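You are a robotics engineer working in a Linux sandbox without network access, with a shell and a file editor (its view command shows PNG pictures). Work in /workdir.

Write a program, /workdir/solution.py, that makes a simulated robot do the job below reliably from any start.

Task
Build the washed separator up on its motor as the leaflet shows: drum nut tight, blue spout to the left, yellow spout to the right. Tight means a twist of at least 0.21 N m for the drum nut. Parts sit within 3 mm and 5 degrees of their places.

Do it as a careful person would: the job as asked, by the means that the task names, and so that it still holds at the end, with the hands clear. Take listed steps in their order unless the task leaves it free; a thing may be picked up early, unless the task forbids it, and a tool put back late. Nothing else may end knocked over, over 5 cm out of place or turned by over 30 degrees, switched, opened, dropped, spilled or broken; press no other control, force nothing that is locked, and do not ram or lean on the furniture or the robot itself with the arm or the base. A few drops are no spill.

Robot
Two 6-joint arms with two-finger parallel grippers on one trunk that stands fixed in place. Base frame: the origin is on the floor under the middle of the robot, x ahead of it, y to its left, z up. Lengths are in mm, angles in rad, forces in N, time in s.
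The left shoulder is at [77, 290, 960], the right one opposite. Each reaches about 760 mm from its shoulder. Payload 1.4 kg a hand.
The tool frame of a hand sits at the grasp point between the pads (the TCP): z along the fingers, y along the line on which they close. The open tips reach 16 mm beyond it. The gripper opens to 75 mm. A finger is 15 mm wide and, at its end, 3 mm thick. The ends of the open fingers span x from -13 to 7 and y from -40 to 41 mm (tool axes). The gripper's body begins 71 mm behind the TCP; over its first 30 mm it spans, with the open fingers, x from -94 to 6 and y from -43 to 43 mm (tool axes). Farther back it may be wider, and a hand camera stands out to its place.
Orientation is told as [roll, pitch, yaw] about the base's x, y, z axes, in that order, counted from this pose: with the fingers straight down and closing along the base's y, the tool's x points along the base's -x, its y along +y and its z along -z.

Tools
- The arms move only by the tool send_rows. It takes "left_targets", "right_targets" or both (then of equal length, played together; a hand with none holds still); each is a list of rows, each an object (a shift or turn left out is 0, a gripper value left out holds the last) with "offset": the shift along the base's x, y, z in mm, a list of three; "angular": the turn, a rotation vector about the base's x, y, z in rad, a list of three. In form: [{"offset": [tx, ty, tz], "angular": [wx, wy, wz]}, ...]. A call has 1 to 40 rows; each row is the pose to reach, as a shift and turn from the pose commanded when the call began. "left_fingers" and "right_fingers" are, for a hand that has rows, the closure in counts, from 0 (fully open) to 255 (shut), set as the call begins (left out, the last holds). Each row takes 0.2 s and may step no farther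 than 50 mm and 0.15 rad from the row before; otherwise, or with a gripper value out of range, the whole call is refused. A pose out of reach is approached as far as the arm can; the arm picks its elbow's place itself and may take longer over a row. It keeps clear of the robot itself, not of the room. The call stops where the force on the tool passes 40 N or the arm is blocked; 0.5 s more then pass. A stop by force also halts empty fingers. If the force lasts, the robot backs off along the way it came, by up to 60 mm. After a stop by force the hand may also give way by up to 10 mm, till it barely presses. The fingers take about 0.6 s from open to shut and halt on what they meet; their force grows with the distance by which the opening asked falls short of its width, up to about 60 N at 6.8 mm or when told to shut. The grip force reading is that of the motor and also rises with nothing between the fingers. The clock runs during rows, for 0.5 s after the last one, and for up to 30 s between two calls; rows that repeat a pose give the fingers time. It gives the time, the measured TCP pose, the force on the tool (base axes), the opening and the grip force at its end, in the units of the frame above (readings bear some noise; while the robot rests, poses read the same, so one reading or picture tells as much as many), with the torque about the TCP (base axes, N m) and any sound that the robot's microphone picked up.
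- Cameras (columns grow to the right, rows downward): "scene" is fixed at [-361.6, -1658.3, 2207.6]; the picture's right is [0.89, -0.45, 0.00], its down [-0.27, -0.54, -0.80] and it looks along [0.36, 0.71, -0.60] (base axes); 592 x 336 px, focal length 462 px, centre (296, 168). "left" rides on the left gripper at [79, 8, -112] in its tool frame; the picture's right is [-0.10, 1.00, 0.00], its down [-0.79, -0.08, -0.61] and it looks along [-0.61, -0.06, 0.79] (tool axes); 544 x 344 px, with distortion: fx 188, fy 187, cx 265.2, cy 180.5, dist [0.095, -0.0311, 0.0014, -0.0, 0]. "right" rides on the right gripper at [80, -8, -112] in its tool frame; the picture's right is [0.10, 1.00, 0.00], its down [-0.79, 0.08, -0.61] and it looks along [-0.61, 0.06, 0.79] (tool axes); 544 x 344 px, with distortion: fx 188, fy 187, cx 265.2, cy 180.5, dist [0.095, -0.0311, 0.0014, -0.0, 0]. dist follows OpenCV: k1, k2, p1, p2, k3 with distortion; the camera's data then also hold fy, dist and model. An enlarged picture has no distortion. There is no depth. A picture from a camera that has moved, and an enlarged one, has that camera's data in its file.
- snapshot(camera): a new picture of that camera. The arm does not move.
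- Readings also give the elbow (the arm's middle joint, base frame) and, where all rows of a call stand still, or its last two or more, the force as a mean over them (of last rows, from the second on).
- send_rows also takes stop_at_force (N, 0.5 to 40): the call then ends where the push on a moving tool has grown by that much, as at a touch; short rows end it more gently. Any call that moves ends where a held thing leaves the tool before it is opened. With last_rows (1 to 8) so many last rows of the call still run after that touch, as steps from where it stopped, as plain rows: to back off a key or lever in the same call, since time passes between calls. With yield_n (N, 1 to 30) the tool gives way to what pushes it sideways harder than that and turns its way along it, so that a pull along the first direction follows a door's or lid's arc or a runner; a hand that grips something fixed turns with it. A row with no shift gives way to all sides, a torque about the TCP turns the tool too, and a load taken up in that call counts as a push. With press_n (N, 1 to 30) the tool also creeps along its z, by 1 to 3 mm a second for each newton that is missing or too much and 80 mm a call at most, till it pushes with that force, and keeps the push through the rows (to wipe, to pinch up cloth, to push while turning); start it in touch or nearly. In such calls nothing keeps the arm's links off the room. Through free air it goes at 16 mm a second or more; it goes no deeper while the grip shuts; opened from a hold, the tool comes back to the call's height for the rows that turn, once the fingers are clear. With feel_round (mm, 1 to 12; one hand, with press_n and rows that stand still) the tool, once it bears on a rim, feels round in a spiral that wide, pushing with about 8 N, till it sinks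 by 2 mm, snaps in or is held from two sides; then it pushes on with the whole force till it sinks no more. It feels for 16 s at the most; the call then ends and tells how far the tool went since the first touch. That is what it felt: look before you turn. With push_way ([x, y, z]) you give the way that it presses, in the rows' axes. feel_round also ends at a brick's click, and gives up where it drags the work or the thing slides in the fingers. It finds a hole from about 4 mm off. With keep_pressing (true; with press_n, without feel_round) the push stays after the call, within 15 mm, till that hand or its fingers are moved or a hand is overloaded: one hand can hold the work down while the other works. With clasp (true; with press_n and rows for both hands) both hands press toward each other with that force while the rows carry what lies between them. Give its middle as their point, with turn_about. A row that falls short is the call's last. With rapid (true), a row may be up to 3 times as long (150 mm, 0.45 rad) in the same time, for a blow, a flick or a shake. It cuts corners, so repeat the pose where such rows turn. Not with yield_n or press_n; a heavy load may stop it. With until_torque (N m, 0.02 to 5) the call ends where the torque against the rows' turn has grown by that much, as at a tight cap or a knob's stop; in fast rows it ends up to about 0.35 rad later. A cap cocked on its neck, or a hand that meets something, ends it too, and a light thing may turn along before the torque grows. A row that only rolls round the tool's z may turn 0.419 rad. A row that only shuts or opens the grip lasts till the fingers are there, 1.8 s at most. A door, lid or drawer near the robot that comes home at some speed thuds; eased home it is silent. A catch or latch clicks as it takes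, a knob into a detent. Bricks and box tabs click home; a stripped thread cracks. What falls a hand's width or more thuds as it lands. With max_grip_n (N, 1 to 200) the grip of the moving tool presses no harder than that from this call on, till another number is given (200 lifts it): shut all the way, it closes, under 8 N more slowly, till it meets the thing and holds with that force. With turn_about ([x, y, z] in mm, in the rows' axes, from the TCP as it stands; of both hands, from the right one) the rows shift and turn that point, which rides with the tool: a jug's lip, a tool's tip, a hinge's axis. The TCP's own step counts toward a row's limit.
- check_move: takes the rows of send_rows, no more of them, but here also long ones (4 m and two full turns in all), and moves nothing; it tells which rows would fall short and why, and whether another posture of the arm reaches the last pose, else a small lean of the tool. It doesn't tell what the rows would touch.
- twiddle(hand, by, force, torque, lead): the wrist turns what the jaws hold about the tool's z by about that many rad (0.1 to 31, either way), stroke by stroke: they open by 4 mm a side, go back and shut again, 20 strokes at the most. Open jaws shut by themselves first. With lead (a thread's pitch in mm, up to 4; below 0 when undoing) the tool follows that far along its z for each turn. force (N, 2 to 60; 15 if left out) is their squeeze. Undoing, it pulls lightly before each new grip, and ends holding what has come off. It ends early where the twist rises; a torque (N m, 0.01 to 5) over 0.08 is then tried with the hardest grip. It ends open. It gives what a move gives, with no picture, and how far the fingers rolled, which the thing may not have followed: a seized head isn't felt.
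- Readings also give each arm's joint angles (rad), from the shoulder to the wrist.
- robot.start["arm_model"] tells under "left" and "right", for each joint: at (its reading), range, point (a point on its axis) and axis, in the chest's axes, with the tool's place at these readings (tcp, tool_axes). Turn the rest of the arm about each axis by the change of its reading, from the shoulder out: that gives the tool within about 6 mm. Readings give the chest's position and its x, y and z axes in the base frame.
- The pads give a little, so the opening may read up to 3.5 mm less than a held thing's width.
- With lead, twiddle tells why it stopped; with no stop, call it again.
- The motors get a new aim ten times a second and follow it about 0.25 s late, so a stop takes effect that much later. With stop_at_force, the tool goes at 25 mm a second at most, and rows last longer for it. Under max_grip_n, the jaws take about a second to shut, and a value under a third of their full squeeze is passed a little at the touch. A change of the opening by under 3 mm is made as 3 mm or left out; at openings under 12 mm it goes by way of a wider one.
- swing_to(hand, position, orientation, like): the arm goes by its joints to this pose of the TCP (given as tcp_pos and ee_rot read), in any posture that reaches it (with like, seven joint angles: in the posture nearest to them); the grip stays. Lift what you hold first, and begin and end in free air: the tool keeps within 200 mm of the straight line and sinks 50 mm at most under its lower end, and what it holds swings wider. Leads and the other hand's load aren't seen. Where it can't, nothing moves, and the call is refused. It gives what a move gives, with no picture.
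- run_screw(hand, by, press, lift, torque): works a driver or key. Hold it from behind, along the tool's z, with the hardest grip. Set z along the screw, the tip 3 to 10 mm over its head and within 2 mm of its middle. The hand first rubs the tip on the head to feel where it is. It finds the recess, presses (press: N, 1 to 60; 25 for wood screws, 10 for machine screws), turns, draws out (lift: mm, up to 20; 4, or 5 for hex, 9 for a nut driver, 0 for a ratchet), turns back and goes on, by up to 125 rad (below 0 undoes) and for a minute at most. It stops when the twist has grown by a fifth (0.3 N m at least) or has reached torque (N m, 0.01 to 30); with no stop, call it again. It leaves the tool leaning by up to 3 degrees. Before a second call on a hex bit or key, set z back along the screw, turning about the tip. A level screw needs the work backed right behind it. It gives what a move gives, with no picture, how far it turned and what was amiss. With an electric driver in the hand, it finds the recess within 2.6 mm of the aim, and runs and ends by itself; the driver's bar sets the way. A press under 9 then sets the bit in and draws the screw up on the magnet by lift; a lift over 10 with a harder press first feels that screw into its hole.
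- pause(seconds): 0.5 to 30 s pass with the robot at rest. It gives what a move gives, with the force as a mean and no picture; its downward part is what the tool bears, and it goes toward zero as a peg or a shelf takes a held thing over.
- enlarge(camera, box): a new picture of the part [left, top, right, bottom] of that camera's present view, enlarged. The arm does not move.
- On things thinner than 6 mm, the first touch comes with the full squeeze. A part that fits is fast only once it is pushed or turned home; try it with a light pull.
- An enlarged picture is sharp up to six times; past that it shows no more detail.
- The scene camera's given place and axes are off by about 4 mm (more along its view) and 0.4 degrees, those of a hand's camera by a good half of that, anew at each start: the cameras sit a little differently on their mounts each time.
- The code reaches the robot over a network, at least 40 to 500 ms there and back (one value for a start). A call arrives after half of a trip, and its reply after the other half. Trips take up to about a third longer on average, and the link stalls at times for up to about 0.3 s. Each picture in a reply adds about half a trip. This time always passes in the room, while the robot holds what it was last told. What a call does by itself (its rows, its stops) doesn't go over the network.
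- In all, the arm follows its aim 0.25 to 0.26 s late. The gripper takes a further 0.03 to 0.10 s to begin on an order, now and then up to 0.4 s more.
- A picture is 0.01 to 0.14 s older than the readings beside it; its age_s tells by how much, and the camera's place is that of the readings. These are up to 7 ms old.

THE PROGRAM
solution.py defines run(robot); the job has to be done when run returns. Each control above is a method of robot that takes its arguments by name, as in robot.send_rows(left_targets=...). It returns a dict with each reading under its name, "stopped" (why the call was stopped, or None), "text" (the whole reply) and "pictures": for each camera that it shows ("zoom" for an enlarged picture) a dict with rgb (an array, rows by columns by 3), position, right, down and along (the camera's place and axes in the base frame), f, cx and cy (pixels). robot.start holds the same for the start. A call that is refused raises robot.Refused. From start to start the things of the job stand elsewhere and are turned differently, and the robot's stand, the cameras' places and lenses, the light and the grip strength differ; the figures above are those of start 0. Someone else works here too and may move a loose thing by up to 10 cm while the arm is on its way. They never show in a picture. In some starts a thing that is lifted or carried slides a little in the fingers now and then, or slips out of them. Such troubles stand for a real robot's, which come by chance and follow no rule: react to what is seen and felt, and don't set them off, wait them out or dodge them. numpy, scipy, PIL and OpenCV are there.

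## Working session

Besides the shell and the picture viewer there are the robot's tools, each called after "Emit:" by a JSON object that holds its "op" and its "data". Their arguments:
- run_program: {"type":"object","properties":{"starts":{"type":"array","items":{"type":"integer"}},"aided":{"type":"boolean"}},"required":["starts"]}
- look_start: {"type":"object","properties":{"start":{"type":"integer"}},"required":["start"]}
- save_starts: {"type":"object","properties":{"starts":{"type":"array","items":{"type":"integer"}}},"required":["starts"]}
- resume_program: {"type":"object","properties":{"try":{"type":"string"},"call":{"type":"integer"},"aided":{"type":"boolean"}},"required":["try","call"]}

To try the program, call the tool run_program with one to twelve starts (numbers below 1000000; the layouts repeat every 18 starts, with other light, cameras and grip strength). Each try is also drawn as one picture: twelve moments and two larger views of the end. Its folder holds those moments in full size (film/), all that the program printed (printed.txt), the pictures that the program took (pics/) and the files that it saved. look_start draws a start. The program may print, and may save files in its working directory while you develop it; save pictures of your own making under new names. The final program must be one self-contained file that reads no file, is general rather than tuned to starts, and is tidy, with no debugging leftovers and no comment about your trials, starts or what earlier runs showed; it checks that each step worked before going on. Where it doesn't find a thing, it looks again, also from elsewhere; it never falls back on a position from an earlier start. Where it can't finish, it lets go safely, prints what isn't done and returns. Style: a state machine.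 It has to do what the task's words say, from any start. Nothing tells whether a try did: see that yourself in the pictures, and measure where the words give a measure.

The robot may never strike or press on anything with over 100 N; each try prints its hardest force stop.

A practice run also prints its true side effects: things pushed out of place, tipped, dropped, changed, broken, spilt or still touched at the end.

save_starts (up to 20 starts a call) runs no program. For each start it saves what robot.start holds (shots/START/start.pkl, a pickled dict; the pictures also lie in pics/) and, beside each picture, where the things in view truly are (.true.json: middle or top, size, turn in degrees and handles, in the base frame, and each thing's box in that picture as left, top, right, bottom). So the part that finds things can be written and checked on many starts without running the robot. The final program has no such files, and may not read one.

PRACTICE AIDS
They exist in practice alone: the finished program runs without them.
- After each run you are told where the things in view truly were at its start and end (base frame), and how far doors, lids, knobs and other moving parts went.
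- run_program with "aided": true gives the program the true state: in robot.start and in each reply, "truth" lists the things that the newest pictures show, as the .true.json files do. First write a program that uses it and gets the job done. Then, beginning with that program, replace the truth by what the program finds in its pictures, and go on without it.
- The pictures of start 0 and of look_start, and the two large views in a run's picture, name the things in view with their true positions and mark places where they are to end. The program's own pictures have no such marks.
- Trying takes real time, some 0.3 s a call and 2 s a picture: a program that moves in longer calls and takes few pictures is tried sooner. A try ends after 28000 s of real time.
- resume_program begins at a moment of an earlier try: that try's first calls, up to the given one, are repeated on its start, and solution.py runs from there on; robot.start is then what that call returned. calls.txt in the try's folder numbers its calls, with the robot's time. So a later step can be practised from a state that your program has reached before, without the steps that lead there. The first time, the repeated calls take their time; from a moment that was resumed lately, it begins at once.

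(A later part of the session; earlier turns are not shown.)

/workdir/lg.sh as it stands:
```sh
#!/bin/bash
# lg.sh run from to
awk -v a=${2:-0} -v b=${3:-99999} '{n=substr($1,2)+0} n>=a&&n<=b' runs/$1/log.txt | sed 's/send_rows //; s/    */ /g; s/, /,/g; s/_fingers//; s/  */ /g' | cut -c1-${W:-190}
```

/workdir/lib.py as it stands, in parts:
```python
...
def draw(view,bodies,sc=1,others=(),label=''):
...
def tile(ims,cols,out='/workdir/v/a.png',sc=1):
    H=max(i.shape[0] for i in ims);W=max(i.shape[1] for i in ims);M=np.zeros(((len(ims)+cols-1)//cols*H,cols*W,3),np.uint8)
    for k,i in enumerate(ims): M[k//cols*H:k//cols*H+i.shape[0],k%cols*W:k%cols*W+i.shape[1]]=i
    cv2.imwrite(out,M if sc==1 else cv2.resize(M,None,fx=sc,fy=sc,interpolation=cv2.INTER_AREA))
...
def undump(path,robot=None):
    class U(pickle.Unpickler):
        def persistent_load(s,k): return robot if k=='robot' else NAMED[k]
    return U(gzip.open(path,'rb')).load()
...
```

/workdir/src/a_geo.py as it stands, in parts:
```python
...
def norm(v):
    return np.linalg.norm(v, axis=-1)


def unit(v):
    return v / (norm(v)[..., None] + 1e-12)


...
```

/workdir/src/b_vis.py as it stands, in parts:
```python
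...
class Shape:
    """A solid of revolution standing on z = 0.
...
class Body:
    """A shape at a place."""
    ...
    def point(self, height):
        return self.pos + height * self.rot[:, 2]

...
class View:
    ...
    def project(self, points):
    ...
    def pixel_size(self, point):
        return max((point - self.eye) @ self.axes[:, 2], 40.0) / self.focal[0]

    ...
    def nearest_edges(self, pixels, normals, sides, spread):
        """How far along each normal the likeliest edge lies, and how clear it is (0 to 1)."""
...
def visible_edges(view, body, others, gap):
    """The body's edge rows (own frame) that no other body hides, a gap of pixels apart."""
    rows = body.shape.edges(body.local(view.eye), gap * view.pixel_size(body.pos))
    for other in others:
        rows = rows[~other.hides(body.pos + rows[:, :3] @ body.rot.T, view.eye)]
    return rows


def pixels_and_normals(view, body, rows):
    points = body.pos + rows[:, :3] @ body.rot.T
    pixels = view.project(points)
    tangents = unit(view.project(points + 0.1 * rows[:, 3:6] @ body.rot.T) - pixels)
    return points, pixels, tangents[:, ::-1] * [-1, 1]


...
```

View /workdir/v/a.png

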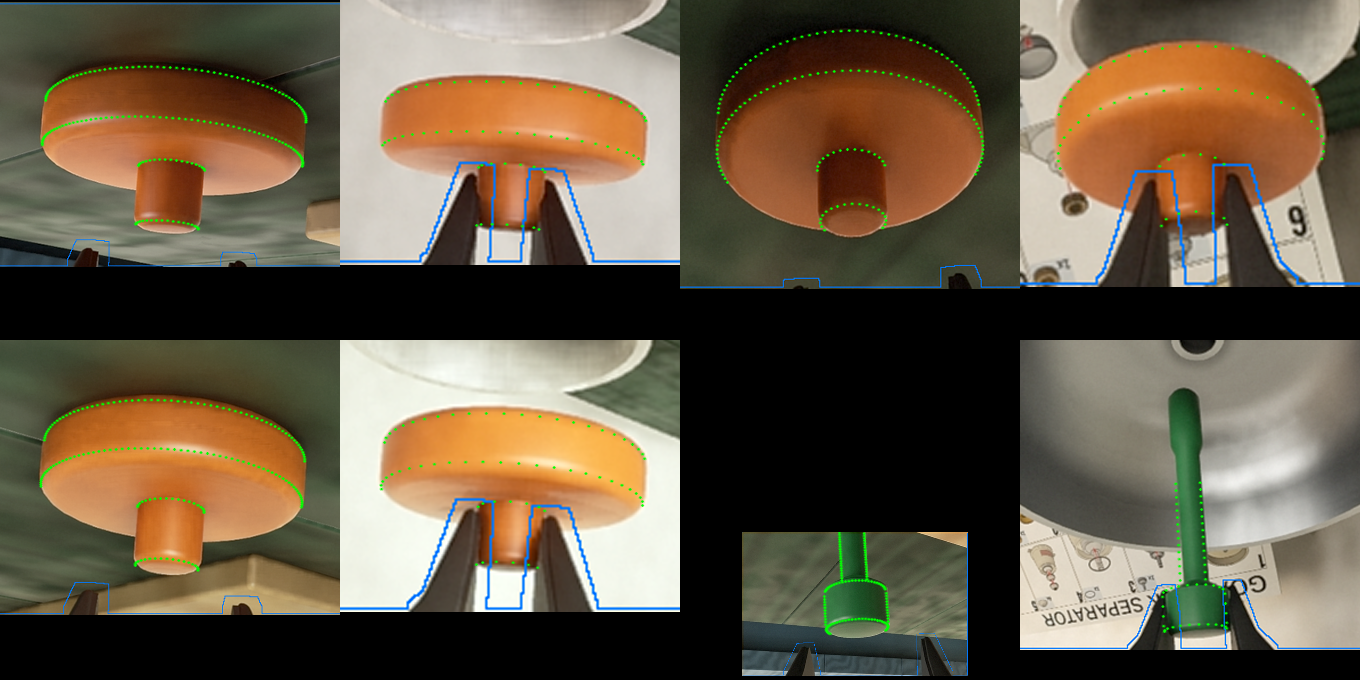

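```bash
cd /workdir; cat > fl2.py <<'E'
exec(open('gm.py').read())
from scipy.optimize import minimize
def views(kind):
    out=[]
    for d in sorted(glob.glob('runs/030_start[012]')+glob.glob('runs/02[89]_start4')):
        for s in sorted(glob.glob(f'{d}/s/*_{kind.name.split()[-1]}.pkl')):
            n,state=os.path.basename(s).split('_')[:2]
            if state not in('grasp','insert'): continue
            job=undump(s)
            for k in ((int(n),int(n)-2) if state=='grasp' else (int(n),)):
                p=f'{d}/v/{k:04d}.pkl'
                if os.path.exists(p):
                    v,fits=undump(p)
                    if fits and fits[0][0].support>.55: out.append((v,fits[0][0],job.calibration.table+kind.rest if state=='grasp' else None,[o for o in fits[0][3] if norm(o.pos-fits[0][0].pos)<100]))
    return out
def fl(p):
    R,H,b,r,K=p; c=1.5
    return Shape([(0,0),(R-b,0),(R-.2,b),(R-.2,H-b),(R-b,H-.2),(r-.2,H-.2),(r-.2,K-c),(r-c,K-.2),(0,K-.2)],'orange',[(R-b,H-b,0,1,b),(R-b,b,0,1,b),(r,H,0,.5),(r-c,K-c,0,1,c)],[(R,b,R,H-b,1),(r,H,r,K-c,1)],[(19,H),(12,H)])
def pl(p):
    R,L,H,r,t,T=p; b=1.2
    return Shape([(0,0),(t-2,0),(t-.2,2),(t-.2,T),(r-.2,T+4),(r-.2,L+.2),(R-b,L+.2),(R-.2,L+b),(R-.2,H-b),(R-b,H-.2),(0,H-.2)],'green',[(R-b,H-b,0,1,b),(R-b,L+b,0,1,b),(t-2,2,0,.5,2)],[(r,T+6,r,L,1),(R,L+b,R,H-b,1),(t,3,t,T,1)],[(6,H),(11,83),(4.5,50)])
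def cost(mk,p,V,show=False):
    sh=mk(p); c=0; ims=[]
    for v,f,z,o in V:
        g=Body(sh,f.pos if z is None else np.r_[f.pos[:2],z]); f2=Fit(v,g,(2,2,2 if z is None else .5,.01),o,3)
        rows=visible_edges(v,f2,o,4); P,uv,nr=pixels_and_normals(v,f2,rows); off,cl=v.nearest_edges(uv,nr,0*rows[:,6],2); w=rows[:,7]*(v.at(v.hidden,uv)==0)
        e=np.where(cl>.25,np.minimum(abs(off)*v.pixel_size(f.pos),.4),.4); c+=(e*w).sum()/w.sum()+(0 if z is None else .02*(f2.measured.pos[2]-z)**2)
        if show:
            m=f2.measured; print('  ',round(f2.support,2),'dz',None if z is None else round(m.pos[2]-z,2),'tilt',np.degrees(m.rot[:,2]@unit((m.pos-v.eye)*FLAT)).round(1),'moved',(m.pos-f.pos).round(1))
            cc=v.project(f.point(sh.top/2)); h=(sh.top/2+20)/v.pixel_size(f.pos); sc=170/h
            im=draw(v,[f2],sc=sc); cc=(cc*sc).astype(int); ims.append(cv2.copyMakeBorder(im,300,300,300,300,0)[cc[1]+130:cc[1]+470,cc[0]+130:cc[0]+470])
    return ims if show else c/len(V)
ims=[]
for kind,mk,p in ((FLOAT,fl,[23.5,10.8,1.8,6,22]),(PLUG,pl,[11,76,90,4.5,5.8,20])):
    V=views(kind); p=np.array(p,float); best=cost(mk,p,V)
    for step in (.5,.25,.12):
        for rep in range(2):
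            for i in range(len(p)):
                for s in (1,-1):
                    q=p.copy(); q[i]+=s*step; c=cost(mk,q,V)
                    if c<best: best,p=c,q; break
    print(kind.name,p,best); ims+=cost(mk,p,V,True)[-4:]
tile(ims,4)
E
timeout 500 python3 fl2.py
```

```text
float [23.62 10.3   2.67  5.87 21.5 ] 0.14563576490052998
   0.73 dz 0.25 tilt -0.7 moved [-0.4  0.4  0.5]
   0.74 dz 0.58 tilt -0.4 moved [-0.3  0.4  0.6]
   0.69 dz None tilt -0.5 moved [-1.  -0.3  0.6]
   0.75 dz 0.01 tilt -0.7 moved [-0.3  0.4  0.5]
   0.73 dz 0.52 tilt -0.4 moved [-0.3  0.4  0.7]
   0.7 dz None tilt -0.6 moved [-0.9 -0.3  0.5]
   0.85 dz 0.07 tilt -0.8 moved [-0.8  0.7  0.2]
   0.91 dz None tilt -0.3 moved [-1.1 -1.  -0. ]
   0.6 dz 0.03 tilt 0.4 moved [-0.3  0.6  0.6]
   0.78 dz 0.07 tilt -0.5 moved [-0.3  0.7  0.8]
   0.68 dz None tilt 0.0 moved [-1.3  0.7  0.2]
   0.64 dz 0.05 tilt 0.6 moved [-0.7 -0.4  0.3]
   0.72 dz -0.31 tilt -0.4 moved [-1.1 -0.7  0.5]
   0.92 dz None tilt -0.4 moved [-0.8 -0.6 -0.3]Traceback (most recent call last):
  File "/workdir/fl2.py", line 35, in <module>
    V=views(kind); p=np.array(p,float); best=cost(mk,p,V)
                                             ~~~~^^^^^^^^
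  File "/workdir/fl2.py", line 26, in cost
    rows=visible_edges(v,f2,o,4); P,uv,nr=pixels_and_normals(v,f2,rows); off,cl=v.nearest_edges(uv,nr,0*rows[:,6],2); w=rows[:,7]*(v.at(v.hidden,uv)==0)
                                                                                ~~~~~~~~~~~~~~~^^^^^^^^^^^^^^^^^^^^^
  File "/workdir/src/b_vis.py", line 221, in nearest_edges
    colours = sum(cv2.remap(self.image, (line + k * along).astype(np.float32), None, cv2.INTER_LINEAR,
              ~~~^^^^^^^^^^^^^^^^^^^^^^^^^^^^^^^^^^^^^^^^^^^^^^^^^^^^^^^^^^^^^^^^^^^^^^^^^^^^^^^^^^^^^
                            borderMode=cv2.BORDER_REPLICATE) for k in (-1, 0, 1)) / 3
                            ^^^^^^^^^^^^^^^^^^^^^^^^^^^^^^^^^^^^^^^^^^^^^^^^^^^^^
  File "/workdir/src/b_vis.py", line 221, in <genexpr>
    colours = sum(cv2.remap(self.image, (line + k * along).astype(np.float32), None, cv2.INTER_LINEAR,
                  ~~~~~~~~~^^^^^^^^^^^^^^^^^^^^^^^^^^^^^^^^^^^^^^^^^^^^^^^^^^^^^^^^^^^^^^^^^^^^^^^^^^^
                            borderMode=cv2.BORDER_REPLICATE) for k in (-1, 0, 1)) / 3
                            ^^^^^^^^^^^^^^^^^^^^^^^^^^^^^^^^
cv2.error: OpenCV(4.12.0) /io/opencv/modules/imgproc/src/imgwarp.cpp:1703: error: (-215:Assertion failed) !_map1.empty() in function 'remap'
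```

```bash
cd /workdir; sed -i 's/for kind,mk,p in ((FLOAT,fl,\[23.5,10.8,1.8,6,22\]),(PLUG,pl,\[11,76,90,4.5,5.8,20\])):/for kind,mk,p in ((PLUG,pl,[11,76,90,4.5,5.8,20]),):/; s/if norm(o.pos-fits\[0\]\[0\].pos)<100/if o.shape is STAND/' fl2.py; timeout 500 python3 fl2.py
```

```text
milk plug [11.  76.  90.   4.5  5.8 20. ] nan
   0.47 dz 1.38 tilt 0.5 moved [-3.4  1.   2.1]
   0.84 dz -0.36 tilt -2.0 moved [ 0.7 -0.2  0.3]
   0.92 dz None tilt -0.1 moved [-2.5 -1.   0.7]
   0.0 dz 0.0 tilt 0.0 moved [   0.     0.  -204.6]
   0.0 dz 0.0 tilt 0.0 moved [   0.     0.  -204.1]
   0.91 dz None tilt -0.0 moved [-2.3 -0.8  0.6]
   0.0 dz 0.0 tilt 0.0 moved [   0.     0.  -204.8]
   0.0 dz 0.0 tilt 0.0 moved [   0.     0.  -204.2]
   0.92 dz None tilt 0.1 moved [-2.  -0.7  0.6]
   0.64 dz -0.45 tilt 1.2 moved [-1.8  3.2  0.7]
   0.72 dz -1.28 tilt 1.5 moved [-0.9  2.5 -0.9]
   0.87 dz None tilt -0.4 moved [-2.1  1.   1.2]/workdir/fl2.py:27: RuntimeWarning: invalid value encountered in scalar divide
  e=np.where(cl>.25,np.minimum(abs(off)*v.pixel_size(f.pos),.4),.4); c+=(e*w).sum()/w.sum()+(0 if z is None else .02*(f2.measured.pos[2]-z)**2)
```

```bash
cd /workdir; sed -i 's/if fits and fits\[0\]\[0\].support>.55:/if fits and fits[0][0].support>.55 and (state!="grasp" or fits[0][0].pos[2]<760):/' fl2.py; timeout 500 python3 fl2.py
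```

```text
milk plug [11.   74.75 89.75  4.5   6.05 19.5 ] 0.11089631345576323
   0.79 dz -0.32 tilt 2.1 moved [-5.2  1.5  0.4]
   0.81 dz -0.62 tilt 2.0 moved [-3.4  1.  -0. ]
   0.94 dz None tilt 1.1 moved [-1.1 -0.5  0.2]
   0.91 dz None tilt 0.8 moved [-0.8 -0.2  0.4]
   0.9 dz None tilt 1.0 moved [0.  0.  0.2]
   0.81 dz -0.17 tilt 1.3 moved [-1.9  3.4  1. ]
   0.82 dz -0.93 tilt 1.0 moved [-0.8  2.2 -0.5]
   0.9 dz None tilt 0.2 moved [ 0.6 -0.4  1. ]
```

```bash
cd /workdir; F='held|STACK|mouth|inserted|felt|TROUBLE|== (insert|recover|release)'; W=170 ./lg.sh 030_start0 321 346 | grep -E "$F"; echo; W=170 ./lg.sh 030_start3 291 330 | grep -E "$F"; echo;  W=170 ./lg.sh 030_start3 187 200 | grep -E "$F";  echo; W=170 ./lg.sh 030_start2 127 141 | grep -E "$F"
```

```text
[321 511s] held drum cover 0.87 [-1.08 -0.43 -0.66] [0.96 0.06]
[321 511s] fit STACK sup 0.61 col 0.50 n 544 at [544.8 100.8 727.8] d [-0.4 0.3 -0.3] tilt [ 0.4 -0.1] sd [0.39 0.31 0.21]
[321 511s] == insert drum cover believed [539.1 100.1 919.9] true [539.0,99.0,945.0] z[920.0,970.0] tilt 1 yaw -77.0
[329 521s] at mouth [-0.99 -0.13 -0.36]
[330 523s] inserted 14.5 [ 1.59 -0.82 6.37]
[331 527s] felt 14.5 [2.43 1.35 5.16]
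[332 530s] felt 14.5 [1.68 2.07 5.05]
[333 534s] felt 14.5 [3.32 1.5 6.75]
[334 538s] felt 14.5 [2.71 2.28 5.36]
[334 538s] TROUBLE the drum cover does not go home
[334 538s] == recover drum cover believed [547.9 103.1 856.6] true [548.0,104.0,882.0] z[858.0,907.0] tilt 0 yaw -76.0
[337 542s] held drum cover 0.91 [ 0.1 -0.01 -0.07] [ 0.81 -0.34]
[337 542s] fit STACK sup 0.56 col 0.48 n 560 at [545.1 99.6 727.9] d [-0.1 -1. -0.3] tilt [0.3 0.1] sd [0.39 0.31 0.2 ]
[337 542s] == insert drum cover believed [545. 105.8 919.7] true [545.0,106.0,945.0] z[920.0,970.0] tilt 1 yaw -76.0
[340 546s] at mouth [ 0.4 -0.41 1.62]
[341 548s] inserted 14.5 [ 0.59 -0.41 2.35]
[342 550s] inserted -2.0 [ 0.91 -0.25 7.96]
[343 553s] felt -2.0 [ 0.9 -0.3 7.95]
[344 557s] felt -2.0 [ 0.85 -0.73 8.06]
[345 561s] felt -2.0 [ 0.68 -0.9 3.19]
[345 561s] == release drum cover believed [545.8 99. 838. ] true [546.0,99.0,864.0] z[839.0,888.0] tilt 1 yaw -76.0

[291 454s] held dividing disc 0.91 [-2.27 0.21 1.61] [-0.14 -0.24]
[291 454s] fit STACK sup 0.87 col 0.93 n 680 at [544.2 99.7 730.1] d [-0.4 -0.5 -0.4] tilt [0.5 0.4] sd [0.22 0.21 0.12]
[291 454s] == insert dividing disc believed [544.1 98.2 922.1] true [545.0,98.0,934.0] z[921.0,948.0] tilt 0 yaw -52.0
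[298 464s] at mouth [-0.11 0.73 2.59]
[299 465s] inserted 22.0 [1.49 1.67 9.46]
[300 469s] felt 22.0 [1.71 2.04 9.23]
[301 473s] felt 22.0 [2.66 2.86 9.31]
[302 477s] felt 22.0 [3.97 3.64 9.3 ]
[303 481s] felt 22.0 [1.85 3. 9.11]
[303 481s] TROUBLE the dividing disc does not go home
[303 481s] == recover dividing disc believed [547.6 103.9 886.2] true [547.0,107.0,899.0] z[886.0,913.0] tilt 0 yaw -51.0
[307 484s] held dividing disc 0.9 [-0.09 -0.03 0.11] [0.93 0.6 ]
[307 484s] fit STACK sup 0.82 col 0.93 n 650 at [545.5 98.8 730.5] d [ 0.9 -1.4 0. ] tilt [0.3 0.3] sd [0.22 0.21 0.12]
[307 484s] == insert dividing disc believed [543. 101.3 923.8] true [543.0,103.0,935.0] z[921.0,950.0] tilt 2 yaw -51.0
[311 491s] at mouth [-0.56 -0.43 -0.39]
[312 492s] inserted 22.0 [1.4 1.18 8.57]
[313 496s] felt 22.0 [4.2 2.25 8.81]
[314 500s] felt 22.0 [1.67 0.63 7.58]
[315 504s] felt 22.0 [3.41 2.15 8.21]
[316 508s] felt 22.0 [2.39 2.5 8.21]
[316 508s] TROUBLE the dividing disc does not go home
[316 508s] == recover dividing disc believed [548.9 102.5 885.7] true [549.0,105.0,899.0] z[886.0,913.0] tilt 0 yaw -51.0
[319 511s] held dividing disc 0.91 [-0.06 -0.02 0.05] [0.46 0.67]
[319 511s] fit STACK sup 0.80 col 0.89 n 568 at [544.6 100.8 730.2] d [ 0.1 0.6 -0.2] tilt [0.4 0.3] sd [0.23 0.23 0.13]
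[319 511s] == insert dividing disc believed [546.7 99.4 927.3] true [548.0,99.0,939.0] z[925.0,953.0] tilt 1 yaw -51.0
[325 520s] at mouth [ 0.12 -0.23 -1.91]
[326 521s] inserted 22.0 [2.56 1.82 8.6 ]
[327 525s] felt 22.0 [2.1 0.51 7.95]
[328 529s] felt 22.0 [-0.19 -1.52 -3.95]
[329 531s] inserted 0 [-0.83 -2.15 1.94]
[329 531s] == release dividing disc believed [544.9 99.2 857.2] true [546.0,101.0,870.0] z[856.0,885.0] tilt 1 yaw -52.0

[187 273s] held cone disc 0.72 [ 0.8 -0.05 -0.78] [ 0.07 -0.15]
[187 273s] fit STACK sup 0.73 col 0.86 n 738 at [544.1 99.8 729.8] d [ 0.1 -0.5 -0.4] tilt [0.1 0.1] sd [0.2 0.19 0.09]
[187 273s] == insert cone disc believed [545. 100.6 920.1] true [545.0,100.0,927.0] z[919.0,936.0] tilt 0 yaw -59.0
[192 281s] at mouth [-0.08 0.61 1.17]
[193 282s] inserted 34.0 [1.83 1.57 7.53]
[194 286s] felt 34.0 [1.4 1.02 8.33]
[195 290s] felt 34.0 [2.56 2.16 8.9 ]
[196 294s] felt 34.0 [4.16 3.71 9.15]
[197 297s] felt 34.0 [3.81 4.2 9.34]
[197 297s] TROUBLE the cone disc does not go home
[197 297s] == recover cone disc believed [548.3 104.4 886.3] true [547.0,107.0,894.0] z[885.0,903.0] tilt 1 yaw -60.0
[200 301s] held cone disc 0.71 [ 0.36 0.38 -0.67] [0.54 1.79]
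[200 301s] fit STACK sup 0.78 col 0.87 n 722 at [544.8 98.9 730.5] d [ 0.8 -1.5 0.3] tilt [0.2 0.1] sd [0.2 0.18 0.09]
[200 301s] == insert cone disc believed [542.9 102.4 922.4] true [542.0,102.0,929.0] z[919.0,939.0] tilt 3 yaw -59.0

[127 191s] held cone disc 0.73 [ 1.67 -0.09 -0.93] [ 0.32 -1.04]
[127 191s] fit STACK sup 0.67 col 0.74 n 515 at [546.2 100.2 729.1] d [ 0.5 -0.3 0.3] tilt [ 0.1 -0.2] sd [0.3 0.23 0.15]
[127 191s] == insert cone disc believed [544.7 100. 924. ] true [543.0,100.0,932.0] z[923.0,941.0] tilt 0 yaw -81.0
[135 203s] at mouth [-0.55 0.22 0.07]
[136 204s] inserted 40.0 [ 0.16 -0.06 6.36]
[137 208s] felt 40.0 [ 0.73 -0.57 6.36]
[138 212s] felt 40.0 [ 0.99 -0.53 8.75]
[139 216s] felt 40.0 [ 2.09 -0.01 9.18]
[140 220s] felt 40.0 [2.06 1.64 9.78]
[140 220s] TROUBLE the cone disc does not go home
[140 220s] == recover cone disc believed [548.5 101.2 886. ] true [547.0,104.0,895.0] z[885.0,904.0] tilt 1 yaw -80.0
```

```bash
cd /workdir; cat p1.py; echo -------; cat p2.py; echo ------; cat p4.py | head -30
```

```text
exec(open('/workdir/lib.py').read())
for d in sys.argv[1:]:
    e=undump(f'runs/{d}/s/survey.pkl'); sc=e.scene; m=sc.motor.body; print(d,m.pos)
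    for a in sc.arms.values(): a.posture=Posture(a.joints(*e.post_pose(a,e.REST))); a.commanded=a.posture.q
    todo=list(sc.parts)
    for p in todo:
        t=time.time()
        for k in range(3):
            goal=Body(p.kind.shape,m.pos+p.seat*UP,m.rot@about(2,p.kind.tube or 0))
            try: pl=Plan(sc,p,goal)
            except Trouble as x: print('  ',p.kind.name,x); p.body=goal; break
            f=lambda r:(round(bearing(r[:,1])/DEG-90),round(lean(r)/DEG))
            print('  ',p.kind.name,p.body.pos[:2].round(),pl.arm.name[0],pl.side,f(pl.take_rot),f(pl.put_rot),'cost %.1f'%pl.cost,'' if pl.final else f'VIA {pl.goal.pos}','%.1fs'%(time.time()-t))
            p.body=pl.goal
            if pl.final: break
-------
exec(open('/workdir/lib.py').read())
for d in sys.argv[1:]:
    e=undump(f'runs/{d}/s/survey.pkl'); sc=e.scene; m=sc.motor.body
    for a in sc.arms.values(): a.posture=Posture(a.joints(*e.post_pose(a,e.REST))); a.commanded=a.posture.q
    for p,q in zip(sc.parts,Scene(None,None).parts): p.seat=q.seat
    for p in sc.parts[:11]: p.body=Body(p.kind.shape,m.point(p.seat))
    t=time.time(); s=Strokes(sc,sc.parts[9],sc.parts[10]); b=lambda a:bearing(m.pos-a.foot)/DEG
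    print(d,m.pos,'holder',s.holder.name,'bearing %.0f yaw %.0f pitch %.0f'%(b(s.holder),s.hold_yaw/DEG,s.hold_pitch/DEG),'turner bearing %.0f pitch %.0f from %.0f to %.0f merit %.2f'%(b(s.turner),s.pitch/DEG,s.start/DEG,s.end/DEG,s.merit),'%.1fs'%(time.time()-t), s.holder.joints(*s.holder_pose(0)))
------
exec(open('/workdir/lib.py').read())
job=undump(glob.glob('runs/026_start4/s/*choose_nut*')[0]); sc=job.scene; p=sc.parts[11]
for rest in (0,1):
    if rest:
        for a in sc.arms.values(): a.posture=Posture(a.joints(*job.eyes.post_pose(a,job.eyes.REST)))
    pl=Plan(sc,p,job.seat_of(p)); print(pl.arm.name,pl.final,pl.cost)
```

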